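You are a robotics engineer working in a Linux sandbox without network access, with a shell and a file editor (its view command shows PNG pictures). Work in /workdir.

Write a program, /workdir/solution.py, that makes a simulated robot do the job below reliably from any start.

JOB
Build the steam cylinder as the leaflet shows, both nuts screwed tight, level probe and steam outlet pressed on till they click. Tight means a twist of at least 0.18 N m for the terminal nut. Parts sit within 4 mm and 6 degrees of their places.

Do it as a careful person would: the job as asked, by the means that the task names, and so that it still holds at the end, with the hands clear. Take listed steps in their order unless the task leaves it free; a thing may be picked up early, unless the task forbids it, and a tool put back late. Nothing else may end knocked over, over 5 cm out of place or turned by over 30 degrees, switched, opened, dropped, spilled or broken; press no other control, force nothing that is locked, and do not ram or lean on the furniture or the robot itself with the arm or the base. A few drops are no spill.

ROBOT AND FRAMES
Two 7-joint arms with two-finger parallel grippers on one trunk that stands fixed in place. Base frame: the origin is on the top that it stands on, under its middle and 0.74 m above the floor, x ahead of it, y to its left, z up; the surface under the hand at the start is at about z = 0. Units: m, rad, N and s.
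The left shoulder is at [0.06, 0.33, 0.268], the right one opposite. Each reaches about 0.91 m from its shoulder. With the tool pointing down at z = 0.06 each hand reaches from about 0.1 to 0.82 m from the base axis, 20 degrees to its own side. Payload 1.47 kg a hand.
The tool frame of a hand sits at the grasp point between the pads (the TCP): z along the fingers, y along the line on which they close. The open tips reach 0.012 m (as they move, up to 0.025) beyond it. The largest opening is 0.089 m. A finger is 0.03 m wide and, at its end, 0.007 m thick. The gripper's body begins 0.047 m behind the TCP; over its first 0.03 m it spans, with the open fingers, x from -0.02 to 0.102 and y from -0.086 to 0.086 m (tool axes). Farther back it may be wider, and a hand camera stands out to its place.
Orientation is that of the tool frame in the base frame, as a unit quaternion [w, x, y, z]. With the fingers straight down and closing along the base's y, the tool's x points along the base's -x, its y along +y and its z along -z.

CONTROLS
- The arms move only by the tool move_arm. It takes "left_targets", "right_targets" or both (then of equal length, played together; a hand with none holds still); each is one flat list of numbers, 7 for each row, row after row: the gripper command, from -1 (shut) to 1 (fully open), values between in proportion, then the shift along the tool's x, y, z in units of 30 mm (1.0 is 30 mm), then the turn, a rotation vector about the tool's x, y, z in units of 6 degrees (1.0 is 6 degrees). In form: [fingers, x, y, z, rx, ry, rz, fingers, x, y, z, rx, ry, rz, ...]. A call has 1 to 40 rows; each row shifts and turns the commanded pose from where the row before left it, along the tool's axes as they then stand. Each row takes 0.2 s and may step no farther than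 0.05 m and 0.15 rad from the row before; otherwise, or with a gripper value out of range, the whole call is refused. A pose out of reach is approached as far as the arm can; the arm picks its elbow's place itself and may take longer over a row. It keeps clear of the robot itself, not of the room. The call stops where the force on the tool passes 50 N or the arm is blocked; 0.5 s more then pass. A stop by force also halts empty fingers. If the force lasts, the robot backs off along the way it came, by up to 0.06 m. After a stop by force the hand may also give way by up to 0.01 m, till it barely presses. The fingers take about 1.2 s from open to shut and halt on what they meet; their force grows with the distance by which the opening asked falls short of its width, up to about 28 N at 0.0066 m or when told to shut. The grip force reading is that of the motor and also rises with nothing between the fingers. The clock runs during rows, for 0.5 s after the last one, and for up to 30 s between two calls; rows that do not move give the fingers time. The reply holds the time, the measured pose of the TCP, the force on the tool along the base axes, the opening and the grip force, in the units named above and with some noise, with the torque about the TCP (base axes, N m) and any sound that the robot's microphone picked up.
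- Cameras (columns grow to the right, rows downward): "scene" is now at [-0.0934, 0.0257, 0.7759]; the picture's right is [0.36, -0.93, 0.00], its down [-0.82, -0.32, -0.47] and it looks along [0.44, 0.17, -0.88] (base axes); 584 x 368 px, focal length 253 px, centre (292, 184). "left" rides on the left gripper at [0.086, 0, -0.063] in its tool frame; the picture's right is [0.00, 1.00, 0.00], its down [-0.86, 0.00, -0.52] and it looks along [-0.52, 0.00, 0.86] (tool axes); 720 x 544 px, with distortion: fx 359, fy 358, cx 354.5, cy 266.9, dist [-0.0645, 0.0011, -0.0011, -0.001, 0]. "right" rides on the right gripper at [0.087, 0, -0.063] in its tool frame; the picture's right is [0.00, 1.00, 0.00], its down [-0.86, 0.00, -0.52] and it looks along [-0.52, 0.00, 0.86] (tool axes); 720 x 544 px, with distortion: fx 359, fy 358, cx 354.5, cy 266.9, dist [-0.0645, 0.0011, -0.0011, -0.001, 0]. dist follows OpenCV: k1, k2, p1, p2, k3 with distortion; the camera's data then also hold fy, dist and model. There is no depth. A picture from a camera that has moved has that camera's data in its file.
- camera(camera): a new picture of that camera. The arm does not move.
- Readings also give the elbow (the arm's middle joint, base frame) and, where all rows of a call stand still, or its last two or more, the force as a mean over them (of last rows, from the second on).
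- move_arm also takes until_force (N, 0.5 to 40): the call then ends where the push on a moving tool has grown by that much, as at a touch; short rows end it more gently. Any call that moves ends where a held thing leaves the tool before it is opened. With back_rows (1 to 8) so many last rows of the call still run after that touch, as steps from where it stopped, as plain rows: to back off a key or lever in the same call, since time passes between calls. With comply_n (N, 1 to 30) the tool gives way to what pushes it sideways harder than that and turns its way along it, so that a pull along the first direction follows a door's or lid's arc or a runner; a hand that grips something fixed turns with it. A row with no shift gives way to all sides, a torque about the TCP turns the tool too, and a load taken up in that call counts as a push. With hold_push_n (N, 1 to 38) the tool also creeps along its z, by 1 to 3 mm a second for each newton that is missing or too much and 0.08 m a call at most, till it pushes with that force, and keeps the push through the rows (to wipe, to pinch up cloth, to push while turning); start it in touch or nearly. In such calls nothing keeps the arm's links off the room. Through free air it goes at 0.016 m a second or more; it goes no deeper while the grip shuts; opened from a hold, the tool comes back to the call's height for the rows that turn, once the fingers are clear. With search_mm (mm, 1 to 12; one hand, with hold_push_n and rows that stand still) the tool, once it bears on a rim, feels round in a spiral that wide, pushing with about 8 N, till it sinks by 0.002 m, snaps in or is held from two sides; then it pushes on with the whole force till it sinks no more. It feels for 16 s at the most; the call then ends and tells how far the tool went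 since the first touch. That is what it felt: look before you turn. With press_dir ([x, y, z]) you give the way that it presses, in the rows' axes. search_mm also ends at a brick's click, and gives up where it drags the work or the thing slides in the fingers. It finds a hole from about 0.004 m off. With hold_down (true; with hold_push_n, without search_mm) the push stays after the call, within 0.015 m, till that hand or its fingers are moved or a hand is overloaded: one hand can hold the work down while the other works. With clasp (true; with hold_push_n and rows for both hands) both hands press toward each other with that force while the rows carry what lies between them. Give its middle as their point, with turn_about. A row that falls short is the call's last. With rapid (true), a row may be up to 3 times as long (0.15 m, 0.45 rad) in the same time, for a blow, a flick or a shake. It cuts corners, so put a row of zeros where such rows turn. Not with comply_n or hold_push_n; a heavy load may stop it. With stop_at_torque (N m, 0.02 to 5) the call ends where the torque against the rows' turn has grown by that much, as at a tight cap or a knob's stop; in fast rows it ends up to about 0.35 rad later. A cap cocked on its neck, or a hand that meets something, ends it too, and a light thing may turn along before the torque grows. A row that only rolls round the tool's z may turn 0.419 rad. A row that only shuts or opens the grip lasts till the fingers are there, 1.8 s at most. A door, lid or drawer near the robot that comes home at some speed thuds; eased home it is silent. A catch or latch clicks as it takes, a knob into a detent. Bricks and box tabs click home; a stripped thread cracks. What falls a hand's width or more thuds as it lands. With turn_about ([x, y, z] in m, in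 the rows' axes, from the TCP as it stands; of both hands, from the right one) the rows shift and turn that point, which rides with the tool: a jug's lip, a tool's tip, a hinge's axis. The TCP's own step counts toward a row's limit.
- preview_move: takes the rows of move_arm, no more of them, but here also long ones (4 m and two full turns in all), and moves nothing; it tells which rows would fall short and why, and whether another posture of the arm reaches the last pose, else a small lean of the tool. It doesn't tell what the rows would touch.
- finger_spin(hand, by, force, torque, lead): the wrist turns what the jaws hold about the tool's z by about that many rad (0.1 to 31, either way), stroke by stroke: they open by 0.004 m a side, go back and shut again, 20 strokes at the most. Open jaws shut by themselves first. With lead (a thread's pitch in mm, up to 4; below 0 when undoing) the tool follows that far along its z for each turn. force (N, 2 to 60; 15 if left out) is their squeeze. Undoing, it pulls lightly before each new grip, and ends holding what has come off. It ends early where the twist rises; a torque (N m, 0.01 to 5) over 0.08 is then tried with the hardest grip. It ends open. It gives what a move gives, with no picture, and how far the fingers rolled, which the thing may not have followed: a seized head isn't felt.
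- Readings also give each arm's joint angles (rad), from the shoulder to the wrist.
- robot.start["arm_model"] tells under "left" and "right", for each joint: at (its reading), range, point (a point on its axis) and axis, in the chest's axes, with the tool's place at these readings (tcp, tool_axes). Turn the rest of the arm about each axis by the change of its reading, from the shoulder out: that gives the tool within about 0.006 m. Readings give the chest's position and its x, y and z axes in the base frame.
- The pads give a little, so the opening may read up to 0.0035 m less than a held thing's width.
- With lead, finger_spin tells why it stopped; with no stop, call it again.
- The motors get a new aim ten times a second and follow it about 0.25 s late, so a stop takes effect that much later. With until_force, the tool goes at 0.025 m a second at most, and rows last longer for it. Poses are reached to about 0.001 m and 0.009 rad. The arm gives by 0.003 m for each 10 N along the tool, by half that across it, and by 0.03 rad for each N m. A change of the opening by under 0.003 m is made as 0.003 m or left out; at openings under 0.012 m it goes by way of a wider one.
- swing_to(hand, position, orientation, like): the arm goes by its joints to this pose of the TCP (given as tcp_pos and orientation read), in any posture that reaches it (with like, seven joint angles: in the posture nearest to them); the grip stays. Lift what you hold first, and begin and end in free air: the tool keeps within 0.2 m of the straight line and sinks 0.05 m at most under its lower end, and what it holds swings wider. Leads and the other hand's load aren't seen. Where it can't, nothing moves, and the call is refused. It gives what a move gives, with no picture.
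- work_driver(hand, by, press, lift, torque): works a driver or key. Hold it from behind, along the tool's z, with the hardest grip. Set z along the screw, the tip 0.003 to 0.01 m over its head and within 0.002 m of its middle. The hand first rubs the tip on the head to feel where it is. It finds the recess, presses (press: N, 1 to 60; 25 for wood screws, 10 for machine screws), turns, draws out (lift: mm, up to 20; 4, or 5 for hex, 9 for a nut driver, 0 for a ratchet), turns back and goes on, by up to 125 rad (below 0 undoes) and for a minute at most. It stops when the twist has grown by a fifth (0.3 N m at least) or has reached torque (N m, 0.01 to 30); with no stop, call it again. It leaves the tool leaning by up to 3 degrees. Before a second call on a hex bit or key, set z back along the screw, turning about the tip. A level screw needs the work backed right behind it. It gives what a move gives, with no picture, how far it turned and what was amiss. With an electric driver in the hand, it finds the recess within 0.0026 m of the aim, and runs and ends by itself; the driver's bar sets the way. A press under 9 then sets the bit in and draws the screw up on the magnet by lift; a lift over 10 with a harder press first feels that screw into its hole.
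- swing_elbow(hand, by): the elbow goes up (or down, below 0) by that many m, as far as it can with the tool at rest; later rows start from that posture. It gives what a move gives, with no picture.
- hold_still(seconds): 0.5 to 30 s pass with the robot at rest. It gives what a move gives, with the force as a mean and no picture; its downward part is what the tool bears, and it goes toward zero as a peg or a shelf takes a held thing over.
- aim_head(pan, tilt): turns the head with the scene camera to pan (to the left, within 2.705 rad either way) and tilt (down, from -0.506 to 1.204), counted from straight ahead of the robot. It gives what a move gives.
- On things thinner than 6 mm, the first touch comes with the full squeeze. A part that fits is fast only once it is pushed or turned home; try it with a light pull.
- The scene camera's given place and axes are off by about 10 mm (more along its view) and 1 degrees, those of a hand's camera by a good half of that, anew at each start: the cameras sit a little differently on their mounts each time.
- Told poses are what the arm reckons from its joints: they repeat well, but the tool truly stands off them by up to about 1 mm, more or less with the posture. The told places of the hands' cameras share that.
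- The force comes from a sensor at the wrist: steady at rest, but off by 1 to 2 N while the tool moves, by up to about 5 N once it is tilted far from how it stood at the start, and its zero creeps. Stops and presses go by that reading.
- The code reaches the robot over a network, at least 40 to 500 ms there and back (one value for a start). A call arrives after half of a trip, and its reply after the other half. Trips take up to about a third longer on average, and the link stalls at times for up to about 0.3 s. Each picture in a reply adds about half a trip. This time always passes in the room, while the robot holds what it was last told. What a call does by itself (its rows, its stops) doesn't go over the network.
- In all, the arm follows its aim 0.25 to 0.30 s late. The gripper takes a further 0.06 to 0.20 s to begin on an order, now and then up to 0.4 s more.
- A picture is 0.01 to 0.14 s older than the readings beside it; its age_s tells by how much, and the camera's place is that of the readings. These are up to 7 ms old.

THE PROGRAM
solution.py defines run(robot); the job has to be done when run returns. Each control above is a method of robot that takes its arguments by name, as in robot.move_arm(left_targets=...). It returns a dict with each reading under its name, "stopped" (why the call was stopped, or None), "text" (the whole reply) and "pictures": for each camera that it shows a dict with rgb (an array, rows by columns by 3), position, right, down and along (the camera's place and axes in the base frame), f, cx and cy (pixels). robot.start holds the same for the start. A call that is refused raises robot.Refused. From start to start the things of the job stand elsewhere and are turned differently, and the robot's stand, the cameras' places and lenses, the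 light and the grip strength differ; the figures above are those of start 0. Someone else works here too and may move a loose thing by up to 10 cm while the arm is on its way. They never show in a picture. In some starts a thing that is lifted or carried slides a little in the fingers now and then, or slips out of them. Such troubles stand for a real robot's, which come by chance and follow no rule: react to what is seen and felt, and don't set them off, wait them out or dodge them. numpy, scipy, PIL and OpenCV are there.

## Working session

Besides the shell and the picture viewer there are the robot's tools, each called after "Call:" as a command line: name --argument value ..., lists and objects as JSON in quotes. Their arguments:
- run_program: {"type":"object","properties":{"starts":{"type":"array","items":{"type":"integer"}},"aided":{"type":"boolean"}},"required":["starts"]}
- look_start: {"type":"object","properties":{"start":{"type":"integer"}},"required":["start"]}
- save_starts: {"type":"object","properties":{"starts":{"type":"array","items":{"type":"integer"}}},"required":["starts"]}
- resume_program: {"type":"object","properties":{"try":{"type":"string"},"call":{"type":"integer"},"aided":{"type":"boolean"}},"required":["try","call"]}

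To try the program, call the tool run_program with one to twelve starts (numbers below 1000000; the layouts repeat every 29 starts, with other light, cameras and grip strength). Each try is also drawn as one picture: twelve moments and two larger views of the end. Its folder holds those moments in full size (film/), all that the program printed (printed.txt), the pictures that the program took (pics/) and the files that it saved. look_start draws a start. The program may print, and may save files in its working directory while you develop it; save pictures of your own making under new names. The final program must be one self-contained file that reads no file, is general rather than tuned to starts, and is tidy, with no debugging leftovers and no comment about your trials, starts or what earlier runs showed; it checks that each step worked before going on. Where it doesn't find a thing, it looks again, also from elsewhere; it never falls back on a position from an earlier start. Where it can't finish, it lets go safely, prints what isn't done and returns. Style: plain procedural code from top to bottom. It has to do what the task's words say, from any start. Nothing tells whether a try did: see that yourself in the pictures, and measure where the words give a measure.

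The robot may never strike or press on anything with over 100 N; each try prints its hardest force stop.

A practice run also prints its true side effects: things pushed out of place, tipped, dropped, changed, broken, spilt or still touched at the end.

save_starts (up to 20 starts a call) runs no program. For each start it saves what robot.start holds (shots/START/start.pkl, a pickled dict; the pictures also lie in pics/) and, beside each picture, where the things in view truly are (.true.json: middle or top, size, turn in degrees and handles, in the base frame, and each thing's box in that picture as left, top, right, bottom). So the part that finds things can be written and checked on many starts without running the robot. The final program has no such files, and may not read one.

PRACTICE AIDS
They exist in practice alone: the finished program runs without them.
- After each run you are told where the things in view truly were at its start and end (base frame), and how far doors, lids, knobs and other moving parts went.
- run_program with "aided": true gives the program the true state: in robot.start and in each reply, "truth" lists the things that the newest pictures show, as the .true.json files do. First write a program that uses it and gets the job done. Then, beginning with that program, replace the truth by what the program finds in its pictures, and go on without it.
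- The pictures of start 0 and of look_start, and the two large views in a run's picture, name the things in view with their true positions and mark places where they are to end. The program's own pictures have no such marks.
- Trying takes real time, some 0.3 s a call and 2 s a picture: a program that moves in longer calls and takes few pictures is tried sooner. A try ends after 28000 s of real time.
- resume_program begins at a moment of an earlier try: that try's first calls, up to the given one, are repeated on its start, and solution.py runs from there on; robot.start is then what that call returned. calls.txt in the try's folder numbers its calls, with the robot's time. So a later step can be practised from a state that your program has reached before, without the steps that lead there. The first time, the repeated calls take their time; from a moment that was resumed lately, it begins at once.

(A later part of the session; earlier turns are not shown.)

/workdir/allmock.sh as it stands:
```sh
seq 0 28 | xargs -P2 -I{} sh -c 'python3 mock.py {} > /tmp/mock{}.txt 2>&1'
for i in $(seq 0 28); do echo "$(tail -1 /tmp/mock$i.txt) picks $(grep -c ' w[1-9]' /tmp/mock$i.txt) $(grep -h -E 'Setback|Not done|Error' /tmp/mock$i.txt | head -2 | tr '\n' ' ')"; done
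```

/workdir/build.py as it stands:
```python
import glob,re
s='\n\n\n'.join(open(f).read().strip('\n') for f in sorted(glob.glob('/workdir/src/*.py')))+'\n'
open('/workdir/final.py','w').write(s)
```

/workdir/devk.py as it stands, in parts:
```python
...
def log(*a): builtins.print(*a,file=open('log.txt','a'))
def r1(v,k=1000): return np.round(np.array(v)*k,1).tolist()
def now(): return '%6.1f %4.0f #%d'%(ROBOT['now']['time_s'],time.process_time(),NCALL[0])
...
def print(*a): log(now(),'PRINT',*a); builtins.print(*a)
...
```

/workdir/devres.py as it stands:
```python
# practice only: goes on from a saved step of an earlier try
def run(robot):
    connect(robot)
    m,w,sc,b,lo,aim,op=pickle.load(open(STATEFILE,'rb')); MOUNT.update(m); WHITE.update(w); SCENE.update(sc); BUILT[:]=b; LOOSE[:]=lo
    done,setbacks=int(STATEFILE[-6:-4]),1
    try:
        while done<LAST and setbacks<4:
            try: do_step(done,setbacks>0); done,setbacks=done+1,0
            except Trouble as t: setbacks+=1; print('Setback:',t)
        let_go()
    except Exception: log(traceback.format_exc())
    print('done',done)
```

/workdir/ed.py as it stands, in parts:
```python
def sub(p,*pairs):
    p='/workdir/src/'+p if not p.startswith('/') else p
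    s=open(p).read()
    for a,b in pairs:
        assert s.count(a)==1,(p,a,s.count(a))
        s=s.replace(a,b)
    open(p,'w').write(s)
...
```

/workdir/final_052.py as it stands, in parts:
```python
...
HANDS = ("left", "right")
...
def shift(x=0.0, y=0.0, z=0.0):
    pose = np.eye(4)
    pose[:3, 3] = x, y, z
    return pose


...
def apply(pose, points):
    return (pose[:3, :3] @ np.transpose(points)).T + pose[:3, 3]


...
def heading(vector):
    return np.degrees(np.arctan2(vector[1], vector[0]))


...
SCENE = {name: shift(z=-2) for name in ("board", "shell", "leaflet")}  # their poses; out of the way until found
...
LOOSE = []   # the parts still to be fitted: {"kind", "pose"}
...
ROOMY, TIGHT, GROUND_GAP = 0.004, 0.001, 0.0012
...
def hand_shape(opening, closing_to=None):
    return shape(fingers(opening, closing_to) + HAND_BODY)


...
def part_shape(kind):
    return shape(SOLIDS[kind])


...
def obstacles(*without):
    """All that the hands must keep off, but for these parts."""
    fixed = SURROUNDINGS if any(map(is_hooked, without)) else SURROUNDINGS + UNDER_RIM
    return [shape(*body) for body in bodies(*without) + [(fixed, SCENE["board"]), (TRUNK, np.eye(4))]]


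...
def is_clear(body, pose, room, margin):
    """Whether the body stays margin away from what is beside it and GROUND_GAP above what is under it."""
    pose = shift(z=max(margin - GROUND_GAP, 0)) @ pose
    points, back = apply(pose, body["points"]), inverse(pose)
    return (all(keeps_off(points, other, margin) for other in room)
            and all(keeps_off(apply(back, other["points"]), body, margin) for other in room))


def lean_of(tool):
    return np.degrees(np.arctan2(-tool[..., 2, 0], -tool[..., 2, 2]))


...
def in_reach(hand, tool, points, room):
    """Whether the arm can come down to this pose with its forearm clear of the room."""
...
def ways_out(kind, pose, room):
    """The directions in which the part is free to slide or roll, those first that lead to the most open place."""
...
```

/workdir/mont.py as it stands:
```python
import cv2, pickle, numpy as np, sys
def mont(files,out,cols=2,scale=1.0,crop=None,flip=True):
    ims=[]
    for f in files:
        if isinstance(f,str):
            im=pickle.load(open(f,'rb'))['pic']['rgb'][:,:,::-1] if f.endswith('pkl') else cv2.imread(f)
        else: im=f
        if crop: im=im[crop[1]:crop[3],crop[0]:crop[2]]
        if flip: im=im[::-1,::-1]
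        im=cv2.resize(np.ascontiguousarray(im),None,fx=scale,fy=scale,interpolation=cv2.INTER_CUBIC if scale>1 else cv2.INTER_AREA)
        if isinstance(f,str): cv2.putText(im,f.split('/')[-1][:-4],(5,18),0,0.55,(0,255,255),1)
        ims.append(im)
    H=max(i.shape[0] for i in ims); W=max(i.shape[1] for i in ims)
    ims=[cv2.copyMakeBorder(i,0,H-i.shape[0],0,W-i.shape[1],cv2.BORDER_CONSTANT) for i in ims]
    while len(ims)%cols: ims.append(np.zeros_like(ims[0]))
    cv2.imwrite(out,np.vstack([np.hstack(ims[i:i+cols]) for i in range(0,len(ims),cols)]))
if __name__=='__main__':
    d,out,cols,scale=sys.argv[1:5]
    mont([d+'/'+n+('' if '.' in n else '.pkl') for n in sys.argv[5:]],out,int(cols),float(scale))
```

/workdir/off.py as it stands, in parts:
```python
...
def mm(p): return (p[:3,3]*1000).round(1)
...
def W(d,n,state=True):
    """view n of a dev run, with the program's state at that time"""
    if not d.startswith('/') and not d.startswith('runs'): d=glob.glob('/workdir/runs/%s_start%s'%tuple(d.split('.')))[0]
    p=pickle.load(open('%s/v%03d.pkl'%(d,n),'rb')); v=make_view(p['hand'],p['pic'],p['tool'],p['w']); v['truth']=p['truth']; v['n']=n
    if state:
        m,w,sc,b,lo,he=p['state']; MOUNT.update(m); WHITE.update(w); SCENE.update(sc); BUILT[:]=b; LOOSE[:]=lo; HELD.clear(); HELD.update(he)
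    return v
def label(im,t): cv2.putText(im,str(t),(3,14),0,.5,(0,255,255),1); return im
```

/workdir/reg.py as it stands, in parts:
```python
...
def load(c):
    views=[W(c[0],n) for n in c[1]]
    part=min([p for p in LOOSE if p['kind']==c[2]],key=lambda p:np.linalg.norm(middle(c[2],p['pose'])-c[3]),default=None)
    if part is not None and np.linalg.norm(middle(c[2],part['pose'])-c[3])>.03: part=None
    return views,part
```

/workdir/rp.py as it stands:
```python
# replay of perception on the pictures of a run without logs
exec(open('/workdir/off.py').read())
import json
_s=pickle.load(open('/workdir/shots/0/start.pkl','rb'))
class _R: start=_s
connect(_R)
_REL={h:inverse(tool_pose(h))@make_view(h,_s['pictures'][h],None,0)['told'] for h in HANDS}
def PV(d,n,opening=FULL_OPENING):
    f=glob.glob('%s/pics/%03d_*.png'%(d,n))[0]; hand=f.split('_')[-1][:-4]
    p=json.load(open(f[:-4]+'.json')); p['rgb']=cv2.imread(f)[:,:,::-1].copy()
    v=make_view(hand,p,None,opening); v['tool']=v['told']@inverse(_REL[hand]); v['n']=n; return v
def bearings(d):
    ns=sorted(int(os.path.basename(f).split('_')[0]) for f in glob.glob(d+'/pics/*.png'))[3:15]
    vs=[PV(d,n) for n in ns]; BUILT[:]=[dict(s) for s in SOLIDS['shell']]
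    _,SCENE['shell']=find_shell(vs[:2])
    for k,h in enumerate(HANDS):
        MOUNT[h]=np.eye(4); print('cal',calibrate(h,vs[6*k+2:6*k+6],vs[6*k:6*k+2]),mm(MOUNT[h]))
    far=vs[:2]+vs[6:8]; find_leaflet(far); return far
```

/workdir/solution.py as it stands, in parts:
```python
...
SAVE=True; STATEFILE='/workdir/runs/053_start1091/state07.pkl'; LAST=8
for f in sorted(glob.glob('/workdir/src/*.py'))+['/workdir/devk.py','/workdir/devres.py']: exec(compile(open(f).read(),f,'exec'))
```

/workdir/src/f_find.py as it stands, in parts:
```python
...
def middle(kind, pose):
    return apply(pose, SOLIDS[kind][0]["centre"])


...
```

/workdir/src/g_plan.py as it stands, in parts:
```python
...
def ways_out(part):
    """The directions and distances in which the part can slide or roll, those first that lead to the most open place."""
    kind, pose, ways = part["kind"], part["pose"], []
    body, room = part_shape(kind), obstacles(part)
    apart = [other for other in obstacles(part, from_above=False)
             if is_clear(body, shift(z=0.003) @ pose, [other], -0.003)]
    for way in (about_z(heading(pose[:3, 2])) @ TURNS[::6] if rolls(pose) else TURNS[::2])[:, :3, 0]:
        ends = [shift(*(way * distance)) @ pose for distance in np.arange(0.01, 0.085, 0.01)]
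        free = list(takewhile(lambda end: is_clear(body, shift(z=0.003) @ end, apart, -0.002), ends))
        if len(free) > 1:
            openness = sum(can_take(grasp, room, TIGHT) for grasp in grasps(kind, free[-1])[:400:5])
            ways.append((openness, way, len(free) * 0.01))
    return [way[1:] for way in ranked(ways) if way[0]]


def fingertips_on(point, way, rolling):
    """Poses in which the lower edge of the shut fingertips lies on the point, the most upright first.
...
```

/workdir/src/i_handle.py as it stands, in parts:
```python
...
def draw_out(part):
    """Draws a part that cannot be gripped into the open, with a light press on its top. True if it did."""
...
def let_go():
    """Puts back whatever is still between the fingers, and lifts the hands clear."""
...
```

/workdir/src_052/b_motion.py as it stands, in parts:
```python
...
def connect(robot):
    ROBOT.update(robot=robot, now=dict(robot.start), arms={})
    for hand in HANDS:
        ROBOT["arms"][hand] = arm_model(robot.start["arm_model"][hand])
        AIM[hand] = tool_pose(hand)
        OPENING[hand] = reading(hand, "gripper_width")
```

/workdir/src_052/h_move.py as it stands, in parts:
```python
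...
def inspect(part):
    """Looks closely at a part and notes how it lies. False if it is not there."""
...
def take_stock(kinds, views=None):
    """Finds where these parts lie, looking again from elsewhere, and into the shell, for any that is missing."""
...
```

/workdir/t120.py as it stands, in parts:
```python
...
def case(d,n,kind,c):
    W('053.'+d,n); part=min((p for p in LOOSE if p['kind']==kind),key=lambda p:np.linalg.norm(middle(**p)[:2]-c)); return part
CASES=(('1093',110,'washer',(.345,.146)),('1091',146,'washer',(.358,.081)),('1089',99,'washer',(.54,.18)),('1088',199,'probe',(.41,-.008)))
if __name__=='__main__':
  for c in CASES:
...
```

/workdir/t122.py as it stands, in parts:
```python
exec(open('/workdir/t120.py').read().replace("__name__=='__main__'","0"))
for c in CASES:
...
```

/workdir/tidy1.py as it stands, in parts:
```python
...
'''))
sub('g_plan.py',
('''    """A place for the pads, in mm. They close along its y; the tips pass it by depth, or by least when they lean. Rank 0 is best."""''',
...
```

```bash
cd /workdir; sed -n 38,62p runs/054_start1091/calls.log | cut -c1-250; cat > t125.py <<'EOF'
exec(open('/workdir/off.py').read())
d='runs/054_start1091'
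ims=[]
for n in (11,12,13,14,21,22):
    v=W(d,n); ims.append(label(cv2.resize(v['lens']['rgb'][:,:,::-1].copy(),(480,363)),n)); print(n,[(p['kind'],mm(p['pose'])) for p in LOOSE if p['kind']=='washer'],[t['centre'] for t in v['truth'] if 'washer' in t['name']])
mont(ims,'v1.png',3,flip=False)
EOF
python3 t125.py
```

```text
1394.5   13 #38 move_ l {'until_force': 8} p [358.3, 80.0, 215.1] y45 l-0 q [47, -14, -7, 134, -2, 60, -94] F [0.0, 0.3, -0.1] w 0.0883 
1394.5   13 #39 camera left
1423.7   39 #40 move_ l {'until_force': 15} p [358.3, 80.6, 260.8] y45 l-0 q [47, -17, -7, 129, -2, 68, -94] F [0.0, 0.5, -0.3] w 0.0883 
1426.8   39 #41 move_ l  p [346.2, 47.3, 220.9] y-15 l-0 q [55, 3, 2, 116, -22, 83, -131] F [0.0, 0.5, -0.1] w 0.0883 
1428.9   39 #42 move_ l  p [346.2, 47.6, 220.7] y-15 l-0 q [55, 3, 2, 116, -22, 83, -131] F [0.1, 0.4, -0.1] w 0.0 
1435.3   39 #43 move_ l {'until_force': 8} p [345.4, 47.2, 85.9] y-15 l-0 q [58, 14, -2, 125, -24, 64, -124] F [0.0, 0.5, 0.0] w 0.0 
1438.3   39 #44 move_ l {'until_force': 5} p [351.0, 66.6, 51.7] y-15 l-0 q [56, 17, -3, 128, -26, 58, -123] F [0.1, 0.6, -0.1] w 0.0 
1440.9   39 #45 move_ l {'until_force': 2} p [352.8, 74.8, 36.0] y-15 l-0 q [56, 18, -3, 129, -28, 55, -122] F [0.0, 0.5, -0.2] w 0.0 
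1443.8   39 #46 move_ l  p [347.0, 50.6, 79.0] y-15 l-0 q [56, 15, -1, 125, -25, 63, -123] F [0.0, 0.5, -0.1] w 0.0 
1450.8   39 #47 move_ l {'until_force': 15} p [347.2, 51.5, 228.4] y-15 l-0 q [56, 2, 1, 116, -22, 84, -132] F [0.0, 0.5, -0.4] w 0.0 
1452.5   40 #48 move_ l  p [347.1, 51.7, 289.7] y-15 l-0 q [56, 0, 2, 108, -22, 93, -135] F [0.0, 0.5, -0.4] w 0.0 
1455.1   40 #49 swing l  p [358.7, 80.2, 285.3] y-270 l0 q [42, -17, -2, 125, -1, 72, -50] F [0.0, 0.3, -0.2] w 0.0 
1456.7   40 #50 move_ l  p [358.4, 80.6, 209.8] y90 l0 q [42, -14, -2, 135, 0, 59, -50] F [0.1, 0.6, -0.1] w 0.0 
1458.8   40 #51 move_ l  p [358.2, 80.5, 209.5] y90 l0 q [42, -14, -2, 135, 0, 59, -50] F [0.1, 0.7, -0.1] w 0.0888 
1463.0   40 #52 move_ l {'until_force': 8} p [358.5, 80.7, 133.9] y90 l0 q [41, -7, -1, 142, 0, 46, -50] F [0.1, 0.5, 0.1] w 0.0888 
1463.0   40 #53 camera left
1467.4   40 #54 move_ l {'until_force': 15} p [358.3, 80.5, 210.2] y90 l-0 q [41, -14, -1, 135, 0, 59, -50] F [0.1, 0.4, -0.4] w 0.0888 
1469.2   40 #55 move_ l  p [358.3, 80.2, 285.2] y90 l-0 q [41, -17, -1, 125, 0, 72, -50] F [0.4, 0.1, -0.3] w 0.0888 
1473.2   40 #56 swing l  p [329.1, 51.2, 288.6] y-135 l-20 q [54, -15, 3, 124, -19, 76, 107] F [0.1, 0.4, -0.4] w 0.0888 
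1474.8   40 #57 move_ l  p [329.1, 51.0, 202.5] y-135 l-20 q [53, -11, 3, 134, -21, 63, 112] F [-0.1, 0.4, -0.1] w 0.0888 
1478.8   40 #58 move_ l {'until_force': 8} p [329.4, 51.5, 127.0] y-135 l-20 q [51, -4, 4, 140, -25, 50, 118] F [0.0, 0.4, 0.1] w 0.0888 
1478.8   40 #59 camera left
1484.7   42 #60 move_ l {'until_force': 15} p [329.1, 51.4, 202.7] y-135 l-20 q [51, -12, 5, 134, -21, 63, 112] F [0.0, 0.6, -0.5] w 0.0888 
1486.4   42 #61 move_ l  p [329.1, 51.8, 288.8] y-135 l-20 q [55, -16, 2, 124, -19, 76, 107] F [0.0, 0.4, -0.2] w 0.0888 
1490.1   42 #62 move_ l  p [354.5, 128.2, 310.8] y-225 l-0 q [66, -27, -26, 126, -11, 78, 0] F [0.0, 0.5, -0.3] w 0.0888 
11 [('washer', array([358.2,  80.6,  12. ]))] [[0.355, 0.228, 0.165], [0.358, 0.081, 0.015]]
12 [('washer', array([358.2,  80.6,  12. ]))] [[0.355, 0.228, 0.165], [0.358, 0.081, 0.015]]
13 [('washer', array([358.2,  80.5,  12. ]))] [[0.355, 0.228, 0.165], [0.298, 0.073, 0.015]]
14 [('washer', array([358.2,  80.5,  12. ]))] [[0.355, 0.228, 0.165], [0.298, 0.073, 0.015]]
21 [] [[0.355, 0.228, 0.165], [0.298, 0.073, 0.015]]
22 [] [[0.355, 0.228, 0.165], [0.298, 0.073, 0.015]]
```

View /workdir/v1.png

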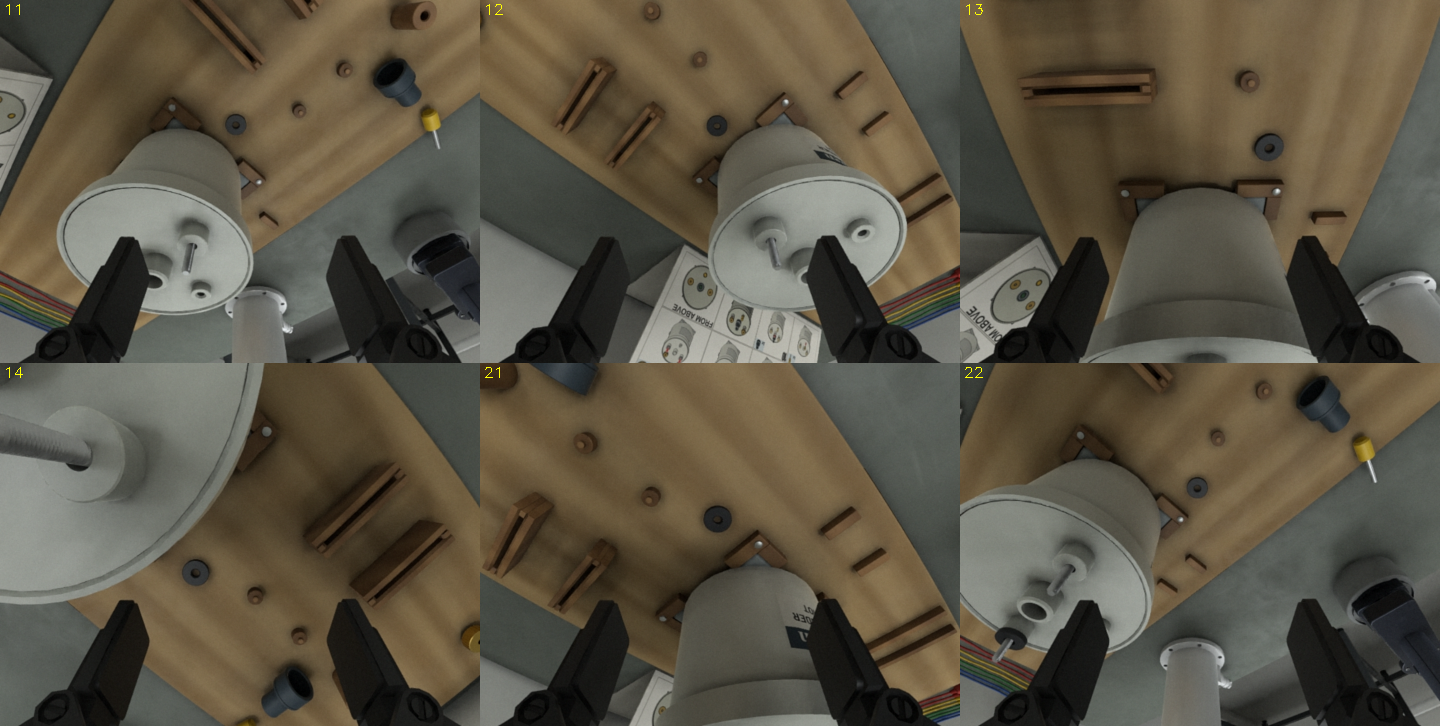

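```bash
cd /workdir; cat > devdrag.py <<'EOF'
# practice only: tries the drag on several parts
def run(robot):
    connect(robot)
    m,w,sc,b,lo,aim,op=pickle.load(open(STATEFILE,'rb')); MOUNT.update(m); WHITE.update(w); SCENE.update(sc); BUILT[:]=b; LOOSE[:]=lo
    try:
        let_go()
        for kind,n in (('washer',3),('probe',2),('nut',1)):
            for k in range(n):
                try:
                    part=next((p for p in LOOSE if p['kind']==kind),None)
                    if part is None or not inspect(part):
                        take_stock([s[0] for s in STEPS[7:]]); continue
                    p0=middle(**part); r=draw_out(part); log(now(),'DRAG',kind,r,r1(p0),'->',r1(middle(**part)))
                except Trouble as t: log('Trouble',t)
            inspect(part)
        let_go()
    except Exception: log(traceback.format_exc())
EOF
sed -i 's#devres.py#devdrag.py#' solution.py; cat solution.py
```

```text
import glob
SAVE=True; STATEFILE='/workdir/runs/053_start1091/state07.pkl'; LAST=8
for f in sorted(glob.glob('/workdir/src/*.py'))+['/workdir/devk.py','/workdir/devdrag.py']: exec(compile(open(f).read(),f,'exec'))
```

Call:
resume_program --try "053_start1091" --call 793 --aided true

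```text
start 1091: the program ran to its end; ended at 1649 s after 195 calls; force stops 0; side effects: none; picture: runs/055_start1091/film.png
truly, at the start (base frame, m): tall strainer middle [0.472, 0.064, 0.066], turned 62.0 degrees; electrode middle [0.43, 0.018, 0.092], turned -90.0 degrees; electrode middle [0.43, -0.047, 0.092], turned -90.0 degrees; spacer bar middle [0.225, 0.18, 0.027], turned -90.0 degrees; rim gasket middle [0.27, 0.37, 0.025], turned -90.0 degrees; cylinder lid middle [0.44, 0.37, 0.024], turned -90.0 degrees; sealing washer middle [0.32, 0.02, 0.024], turned -90.0 degrees; sealing washer middle [0.32, -0.04, 0.024], turned -90.0 degrees; terminal nut middle [0.338, 0.062, 0.019], turned 57.0 degrees; terminal nut middle [0.331, -0.213, 0.019], turned -43.0 degrees; level probe middle [0.188, -0.081, 0.02], turned 81.0 degrees; steam outlet middle [0.27, -0.072, 0.027], turned -80.0 degrees; cylinder shell middle [0.355, 0.18, 0.081], turned -90.0 degrees; cylinder kit board middle [0.355, 0.18, 0.024], turned -90.0 degrees; cylinder leaflet middle [0.637, 0.395, 0.133], turned -90.0 degrees; blue work t-shirt middle [0.358, -0.358, 0.048], its own corners (two of the hem, then the upper outer ends) [[0.349, -0.265, 0.009], [0.377, -0.368, 0.006], [0.228, -0.277, 0.016], [0.417, -0.289, 0.005]], the middle of its top edge [0.326, -0.467, 0.009], 12% lying open
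truly, at the end (base frame, m): electrode middle [0.355, 0.129, 0.104], turned -90.0 degrees; electrode middle [0.355, 0.229, 0.104], turned -90.0 degrees; cylinder lid middle [0.355, 0.179, 0.154], turned -90.0 degrees; sealing washer middle [0.355, 0.228, 0.165], turned -164.0 degrees; sealing washer middle [0.285, 0.042, 0.015], turned -93.0 degrees; terminal nut middle [0.444, -0.178, 0.019], turned 179.0 degrees; terminal nut middle [0.323, -0.152, 0.019], turned -45.0 degrees; level probe middle [0.192, -0.052, 0.02], turned -99.0 degrees; steam outlet middle [0.27, -0.072, 0.027], turned -80.0 degrees; blue work t-shirt middle [0.358, -0.358, 0.048], its own corners (two of the hem, then the upper outer ends) [[0.349, -0.265, 0.009], [0.377, -0.368, 0.006], [0.228, -0.277, 0.016], [0.417, -0.289, 0.005]], the middle of its top edge [0.326, -0.467, 0.009], 12% lying open; white laundry tote middle [0.335, -0.366, 0.038], turned -180.0 degrees; red lead middle [0.381, 0.651, 0.003]; yellow lead middle [0.381, 0.698, 0.003]; green lead middle [0.381, 0.745, 0.003]; blue lead middle [0.381, 0.791, 0.003]; cylinder leaflet middle [0.637, 0.395, 0.133], turned -90.0 degrees
```

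```bash
cd /workdir; cut -c1-330 runs/055_start1091/log.txt
```

```text
1329.0    1 #11   identify v1,2 0.67 washer [358.2, 80.4, 15.1] t0.0 h0 ERR [0.2, -0.6, 0.1] true t180 y-93
    1352.9    3 #19 move_ l {'hold_push_n': 3} p [358.3, 36.0, 45.3] y-270 l30 q [52, 25, 2, 116, -20, 65, -24] F [-0.1, 1.8, 2.9] w 0.0 
1355.9    3 #20 DRAG washer True [358.2, 80.4, 14.4] -> [358.2, 40.4, 14.4]
1366.4    4 #26   identify v3,4 0.66 washer [358.6, 43.1, 14.8] t0.0 h0 ERR [-0.4, 0.1, -0.2] true t180 y-93
    1388.3    5 #32 move_ l {'hold_push_n': 3} p [320.7, 48.1, 44.2] y45 l15 q [48, 6, 4, 144, -28, 34, -59] F [1.5, 0.6, 3.8] w 0.0 
1391.0    5 #33 DRAG washer True [358.6, 43.1, 14.4] -> [318.6, 43.1, 14.4]
1407.1    6 #41   identify v5,6 0.62 washer [323.6, 42.0, 15.4] t0.0 h0 ERR [-0.4, -0.0, 0.4] true t180 y-93
    1435.4    7 #50 move_ l {'hold_push_n': 3} p [286.6, 40.7, 44.3] y0 l15 q [50, 0, 3, 155, -39, 19, -91] F [1.9, 0.5, 4.4] w 0.0 
1438.1    7 #51 DRAG washer True [323.6, 42.0, 14.4] -> [283.6, 42.0, 14.4]
1466.5    8 #64   identify v7,8 0.65 washer [283.5, 42.5, 15.3] t0.0 h0 ERR [-1.5, 0.5, 0.3] true t180 y-93
1487.1   11 #72   identify v9,10 0.42 probe [187.2, -81.8, 20.3] t90.0 h-8 ERR [-0.8, -0.8, 0.3] true t90 y81
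    1511.7   12 #80 move_ r {'hold_push_n': 3} p [208.3, -54.2, 52.2] y-98 l0 q [57, -8, 5, 160, 1, 28, -21] F [0.1, -0.8, 0.9] w 0.0 
1514.4   12 #81 DRAG probe True [204.2, -84.1, 20.0] -> [207.0, -64.3, 20.0]
1529.2   15 #88   identify v11,12 0.40 probe [190.5, -63.6, 20.7] t90.0 h-8 ERR [-0.5, -0.6, 0.7] true t90 y81
    1552.8   16 #95 move_ r {'hold_push_n': 3} p [211.9, -36.1, 52.2] y-98 l-0 q [58, -5, 5, 157, 1, 28, -20] F [0.5, -0.8, 2.3] w 0.0 
1555.8   16 #96 DRAG probe True [207.5, -66.0, 20.0] -> [210.2, -46.2, 20.0]
1570.8   19 #103   identify v13,14 0.38 probe [191.9, -53.2, 20.8] t90.0 h-8 ERR [-0.1, -1.2, 0.8] true t90 y-99
1594.6   20 #114   identify v15,16 0.58 nut [330.0, -212.4, 19.4] t0.0 h0 ERR [-1.0, 0.6, 0.4] true t0 y-43
1622.3   23 #123 DRAG nut True [330.0, -212.4, 21.0] -> [330.0, -212.4, 21.0]
1641.2   27 #132   identify v17,18 0.51 nut [321.5, -151.5, 19.6] t1.6 h-33 ERR [-1.5, 0.5, 0.6] true t0 y-45
```

```bash
cd /workdir; cp final_052.py solution.py; cat > t126.py <<'EOF'
exec(open('/workdir/t120.py').read().replace("__name__=='__main__'","0"))
for c in (CASES[0],CASES[2]):
    part=case(*c); t=time.time(); kind,pose=part['kind'],part['pose']; shut=hand_shape(0)
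    print(c,mm(pose),'shell',mm(SCENE['shell']),[(p['kind'],mm(p['pose'])) for p in LOOSE])
    room, slant_room = obstacles(part), obstacles(part, from_above=False)
    crown = np.r_[middle(kind, pose)[:2], apply(pose, part_shape(kind)["points"])[:, 2].max()]
    for way,distance in ways_out(part):
        print('way',round(heading(way)),distance)
        stroke=way*min(distance,.04)
        for lean,start in fingertips_on(crown+.005*way,way,False):
            if lean==0: continue
            end=shift(*stroke[:2])@start
            b=lambda tool,rm,m:','.join(str(i) for i,o in enumerate(rm) if not is_clear(shut,tool,[o],m)) or '-'
            print('  lean',lean,'tool lean %.0f yaw %.0f'%(lean_of(start),heading(start[:3,1])-90),'start',b(shift(z=-.002)@start,slant_room,TIGHT),'end',b(shift(z=-.002)@end,slant_room,TIGHT),'high',b(start@SLANT,room,ROOMY),b(end@SLANT,room,ROOMY),[h for h in HANDS if in_reach(h,start,shut['points'],room)])
EOF
python3 t126.py | awk '/^way|^\(/ || ($0 ~ /start - / || $0 ~ /lean (30|45) tool/)' | head -150
```

```text
('1093', 110, 'washer', (0.345, 0.146)) [345.  145.6  14.4] shell [354.6 228.9   0.7] [('outlet', array([190.3, -35.3,  31.4])), ('probe', array([ 296.5, -132.6,   19.8])), ('washer', array([345. , 145.6,  14.4])), ('nut', array([200.8,  45.5,  11.8])), ('nut', array([324. , 115.5,  11.7]))]
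way -60 0.07
  lean 30 tool lean 30 yaw -240 start 0,1 end 1 high 7 - ['left', 'right']
  lean 30 tool lean -30 yaw -60 start 0 end 0 high 7 - ['left', 'right']
  lean 30 tool lean 0 yaw 30 start 0 end 1 high - - ['left']
  lean 30 tool lean -0 yaw -150 start 0 end 1 high - - ['left', 'right']
  lean 30 tool lean 30 yaw 75 start 0 end - high - - ['left']
  lean 30 tool lean -30 yaw -105 start 0 end 0 high - - ['left']
  lean 30 tool lean 0 yaw -15 start 0 end - high - - ['left']
  lean 30 tool lean -0 yaw -195 start 0 end - high - - ['left', 'right']
  lean 30 tool lean 30 yaw -195 start 0 end 0,1 high 0,7 - ['left', 'right']
  lean 30 tool lean -30 yaw -15 start 0 end 0 high 0,7 - ['left', 'right']
  lean 30 tool lean 0 yaw 75 start 0 end 1 high 0,7 - ['left', 'right']
  lean 30 tool lean -0 yaw -105 start 0 end 0,1 high 0,7 - ['left', 'right']
  lean 30 tool lean 30 yaw 30 start 0 end - high 0,7 - ['left', 'right']
  lean 30 tool lean -30 yaw -150 start 0 end - high 0,7 - ['left', 'right']
  lean 30 tool lean 0 yaw -60 start 0 end 0 high 0 - ['left', 'right']
  lean 30 tool lean -0 yaw -240 start 0 end - high 0 - ['left', 'right']
  lean 30 tool lean 30 yaw -150 start 0 end 0 high 0,7 0,7 ['left', 'right']
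  lean 30 tool lean -30 yaw 30 start 0 end 0 high 0,7 0,7 ['left', 'right']
  lean 30 tool lean 0 yaw -240 start 0 end 0 high 0,7 0 ['left', 'right']
  lean 30 tool lean -0 yaw -60 start 0 end 0 high 0,7 0 ['left', 'right']
  lean 45 tool lean 45 yaw -240 start 0,1 end 1 high 1 - ['left', 'right']
  lean 45 tool lean -45 yaw -60 start 0 end - high - - ['left', 'right']
  lean 45 tool lean 0 yaw 30 start 0,1 end 1 high - - ['left', 'right']
  lean 45 tool lean -0 yaw -150 start 0,1 end 1 high - - ['left', 'right']
  lean 45 tool lean 45 yaw 75 start 0,1 end 1 high - - ['left', 'right']
  lean 45 tool lean -45 yaw -105 start 0 end 1 high - - ['left', 'right']
  lean 45 tool lean 0 yaw -15 start 6 end - high - - ['left', 'right']
  lean 45 tool lean -0 yaw -195 start 6 end - high - - ['left', 'right']
  lean 45 tool lean 45 yaw -195 start 0,1 end 1 high 0,7 - ['left', 'right']
  lean 45 tool lean -45 yaw -15 start 0 end 1 high 0,7 - ['left', 'right']
  lean 45 tool lean 0 yaw 75 start 0 end 1 high 0,7 - ['left', 'right']
  lean 45 tool lean -0 yaw -105 start 0 end 1 high 0,7 - ['left', 'right']
  lean 45 tool lean 45 yaw 30 start 0,1 end 1 high - - ['left', 'right']
  lean 45 tool lean -45 yaw -150 start 0 end - high - - ['left', 'right']
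  lean 45 tool lean 0 yaw -60 start 0 end - high - - ['left', 'right']
  lean 45 tool lean -0 yaw -240 start 0 end - high - - ['left']
  lean 45 tool lean 45 yaw -150 start 0,1 end 0,1 high 0,7 0,7 ['left']
  lean 45 tool lean -45 yaw 30 start 0 end 0 high 0,7 0,7 ['left']
  lean 45 tool lean 0 yaw -240 start 0 end 0 high 0,7 0,7 ['left']
  lean 45 tool lean -0 yaw -60 start 0 end 0 high 0,7 0,7 ['left']
way -30 0.08
  lean 30 tool lean 30 yaw -210 start 0,1 end 1 high 0,7 - ['left', 'right']
  lean 30 tool lean -30 yaw -30 start 0 end 0 high 0,7 - ['right']
  lean 30 tool lean 0 yaw 60 start 0 end - high 0,7 - ['left', 'right']
  lean 30 tool lean -0 yaw -120 start 0 end - high 0,7 - ['left', 'right']
  lean 30 tool lean 30 yaw -255 start 0 end 1 high 7 - ['left', 'right']
  lean 30 tool lean -30 yaw -75 start 0 end 0 high 0,7 - ['left', 'right']
  lean 30 tool lean 0 yaw 15 start 0 end 1 high - - ['left', 'right']
  lean 30 tool lean -0 yaw -165 start 0 end 1 high - - ['left', 'right']
  lean 30 tool lean 30 yaw -165 start 0 end 0 high 0,7 0,7 ['left', 'right']
  lean 30 tool lean -30 yaw 15 start 0 end 0 high 0,7 0,7 ['left', 'right']
  lean 30 tool lean 0 yaw -255 start 0 end 0 high 0,7 - ['left', 'right']
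  lean 30 tool lean -0 yaw -75 start 0 end 0 high 0,7 0,7 ['left', 'right']
  lean 30 tool lean 30 yaw 60 start 0 end - high 7 - ['left']
  lean 30 tool lean -30 yaw -120 start 0 end 0 high 0,7 - ['left']
  lean 30 tool lean 0 yaw -30 start 0 end - high - - ['left']
  lean 30 tool lean -0 yaw -210 start 0 end - high - - ['left']
  lean 30 tool lean 30 yaw -120 start 0 end 0 high 0,7 0,7 ['left']
  lean 30 tool lean -30 yaw 60 start 0 end 0 high 0,7 0,7 ['left']
  lean 30 tool lean 0 yaw -210 start 0 end 0 high 0,7 0,7 ['left']
  lean 30 tool lean -0 yaw -30 start 0 end 0 high 0,7 0,7 ['left']
  lean 45 tool lean 45 yaw -210 start 0,1 end 1 high - - ['left', 'right']
  lean 45 tool lean -45 yaw -30 start 0 end - high - - ['right']
  lean 45 tool lean 0 yaw 60 start 0,1 end 1 high - - ['left', 'right']
  lean 45 tool lean -0 yaw -120 start 0,1 end 1 high - - ['left', 'right']
  lean 45 tool lean 45 yaw -255 start 0,1 end 1 high 1 - ['left', 'right']
  lean 45 tool lean -45 yaw -75 start 0 end - high - - ['left', 'right']
  lean 45 tool lean 0 yaw 15 start 0,1 end 1 high - - ['left']
  lean 45 tool lean -0 yaw -165 start 0,1 end 1 high - - ['left', 'right']
  lean 45 tool lean 45 yaw -165 start 0,1 end 0,1 high 0,7 0,7 ['left']
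  lean 45 tool lean -45 yaw 15 start 0 end 0 high 0,7 0,7 ['left']
  lean 45 tool lean 0 yaw -255 start 0 end 0 high 0,7 - ['left']
  lean 45 tool lean -0 yaw -75 start 0 end 0 high 0,7 0,7 ['left']
  lean 45 tool lean 45 yaw 60 start 0,1 end 1 high - - ['left']
  lean 45 tool lean -45 yaw -120 start 0 end - high - - ['left']
  lean 45 tool lean 0 yaw -30 start 0 end - high - - ['left']
  lean 45 tool lean -0 yaw -210 start 0 end - high - - ['left']
  lean 45 tool lean 45 yaw -120 start 0,1 end 0,1 high 0,7 0,7 ['left']
  lean 45 tool lean -45 yaw 60 start 0 end 0 high 0,7 0,7 ['left']
  lean 45 tool lean 0 yaw -210 start 0 end 0 high 0,7 0,7 ['left']
  lean 45 tool lean -0 yaw -30 start 0 end 0 high 0,7 0,7 ['left']
('1089', 99, 'washer', (0.54, 0.18)) [540.1 180.4   0. ] shell [356.  130.2   0. ] [('outlet', array([100.7, -38.8,  20.1])), ('probe', array([ 205.7, -101.8,   20.4])), ('washer', array([321.1, -29.6,  21. ])), ('washer', array([540.1, 180.4,   0. ])), ('nut', array([ 297.8, -222.5,   11.8])), ('nut', array([294.5,  19.1,  11.8]))]
way -90 0.08
  lean 30 tool lean 30 yaw 90 start 2 end 1 high - - ['left', 'right']
  lean 30 tool lean -30 yaw -90 start 2 end 1 high - - ['left', 'right']
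  lean 30 tool lean 0 yaw -0 start 1,2 end 1 high 0,8 - ['left', 'right']
  lean 30 tool lean -0 yaw -180 start 1,2 end 1 high - - ['left', 'right']
  lean 30 tool lean 30 yaw 45 start 0,1,2 end 0,2 high 0,8 0,8 ['left', 'right']
  lean 30 tool lean -30 yaw -135 start 0,1,2 end 0,2 high 0,8 0,8 ['left', 'right']
  lean 30 tool lean 0 yaw -45 start 0,1,2 end 0,1 high 0,8 0,8 ['right']
  lean 30 tool lean -0 yaw -225 start 0,1,2 end 1 high 0,8 0 ['left', 'right']
  lean 30 tool lean 30 yaw -225 start 1,2 end 1,2 high 2 - ['left']
  lean 30 tool lean -30 yaw -45 start 1,2 end 1,2 high 2 - ['left']
  lean 30 tool lean 0 yaw 45 start 1,2 end 1 high 2 - ['left']
  lean 30 tool lean -0 yaw -135 start 1,2 end 1,2 high 2 2 ['left']
  lean 30 tool lean 30 yaw -0 start 0,2 end 0 high 0,8 0,8 ['left', 'right']
  lean 30 tool lean -30 yaw -180 start 0,2 end 0 high 0,8 0,8 ['left', 'right']
  lean 30 tool lean 0 yaw -90 start 0 end 0 high 0,8 0,8 ['left', 'right']
  lean 30 tool lean -0 yaw 90 start 0 end 0 high 0,8 0,8 ['left', 'right']
  lean 30 tool lean 30 yaw -180 start 1,2 end 1,2 high 2,8 2,8 ['left']
  lean 30 tool lean -30 yaw 0 start 1,2 end 1,2 high 2,8 2,8 ['left']
  lean 30 tool lean 0 yaw 90 start 2 end 2 high 2,8 2,8 ['left']
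  lean 30 tool lean -0 yaw -90 start 2 end 2 high 2,8 2,8 ['left']
  lean 45 tool lean 45 yaw 90 start 1,2,8 end 1,8 high - - ['left', 'right']
  lean 45 tool lean -45 yaw -90 start 1,2 end 1 high - - ['left', 'right']
  lean 45 tool lean 0 yaw -0 start 1,2 end 1 high - - ['left', 'right']
  lean 45 tool lean -0 yaw -180 start 1,2 end 1 high - - ['left', 'right']
  lean 45 tool lean 45 yaw 45 start 0,1,8 end 0,1,8 high 0,8 0,8 ['left']
  lean 45 tool lean -45 yaw -135 start 0,1 end 0,1 high 0,8 0,8 ['left']
  lean 45 tool lean 0 yaw -45 start 0,1,2 end 0,1 high 0,8 0,8 ['left']
  lean 45 tool lean -0 yaw -225 start 0,1,2 end 0,1 high 0,8 0,8 ['left']
  lean 45 tool lean 45 yaw -225 start 2,8 end 2,8 high 2,8 8 []
  lean 45 tool lean -45 yaw -45 start 2 end 2 high 2,8 8 []
  lean 45 tool lean 0 yaw 45 start 1,2 end 1 high 2,8 8 []
  lean 45 tool lean -0 yaw -135 start 1,2 end 1,2 high 2,8 2,8 []
  lean 45 tool lean 45 yaw -0 start 0,1,8 end 0,1,8 high 0,8 0,8 ['left', 'right']
  lean 45 tool lean -45 yaw -180 start 0 end 0 high 0,8 0,8 ['left', 'right']
  lean 45 tool lean 0 yaw -90 start 0,1 end 0,1 high 0,8 0,8 ['left']
  lean 45 tool lean -0 yaw -270 start 0,1 end 0,1 high 0,8 0,8 ['left']
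  lean 45 tool lean 45 yaw -180 start 2,8 end 2,8 high 2,8 2,8 []
  lean 45 tool lean -45 yaw 0 start 2,8 end 2,8 high 2,8 2,8 []
  lean 45 tool lean 0 yaw 90 start 2,8 end 2,8 high 2,8 2,8 []
  lean 45 tool lean -0 yaw -90 start 2,8 end 2,8 high 2,8 2,8 []
```

```bash
cd /workdir; python3 build.py; awk 'length>120{print FILENAME": "FNR": "length}' final.py; python3 -m pyflakes final.py 2>&1 | head; wc -l final.py; time bash allmock.sh
```

```text
final.py: 1256: 121
python3.13: No module named pyflakes
1939 final.py
layout 0 robot time 1151 calls 491 cpu 27 picks 15 
layout 1 robot time 1269 calls 559 cpu 33 picks 17 
layout 2 robot time 1168 calls 495 cpu 27 picks 15 
layout 3 robot time 1168 calls 497 cpu 30 picks 15 
layout 4 robot time 1257 calls 548 cpu 43 picks 18 
layout 5 robot time 1175 calls 502 cpu 26 picks 15 
layout 6 robot time 1157 calls 492 cpu 25 picks 15 
layout 7 robot time 1238 calls 533 cpu 38 picks 17 
layout 8 robot time 1152 calls 489 cpu 27 picks 15 
layout 9 robot time 1147 calls 484 cpu 26 picks 15 
layout 10 robot time 1186 calls 507 cpu 32 picks 15 
layout 11 robot time 1256 calls 546 cpu 41 picks 17 
layout 12 robot time 1273 calls 553 cpu 48 picks 18 
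layout 13 robot time 1168 calls 496 cpu 27 picks 15 
layout 14 robot time 1163 calls 498 cpu 26 picks 15 
layout 15 robot time 1172 calls 503 cpu 26 picks 15 
layout 16 robot time 1240 calls 530 cpu 27 picks 16 
layout 17 robot time 1182 calls 507 cpu 27 picks 15 
layout 18 robot time 1229 calls 535 cpu 29 picks 16 
layout 19 robot time 1211 calls 521 cpu 45 picks 16 
layout 20 robot time 1215 calls 523 cpu 33 picks 16 
layout 21 robot time 1172 calls 503 cpu 27 picks 15 
layout 22 robot time 1132 calls 469 cpu 25 picks 14 
layout 23 robot time 1167 calls 502 cpu 27 picks 15 
layout 24 robot time 1143 calls 485 cpu 27 picks 15 
layout 25 robot time 1210 calls 520 cpu 28 picks 16 
layout 26 robot time 1164 calls 500 cpu 27 picks 15 
layout 27 robot time 1156 calls 490 cpu 29 picks 15 
layout 28 robot time 1153 calls 489 cpu 28 picks 15 
real	7m31.798s
user	14m42.059s
sys	0m2.641s
```

```bash
cd /workdir; sed -n 1256p final.py; python3 - <<'EOF'
from ed import sub
sub('g_plan.py',('"""The directions and distances in which the part can slide or roll, those first that lead to the most open place."""','"""The directions and distances in which the part can slide or roll; those to the most open place come first."""'))
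EOF
python3 build.py; awk 'length>120{print FILENAME": "FNR": "length}' final.py; cp final.py final_056.py; cp -r src src_056; cp final.py solution.py; python3 -c "import solution"
```

```text
    """The directions and distances in which the part can slide or roll, those first that lead to the most open place."""
```

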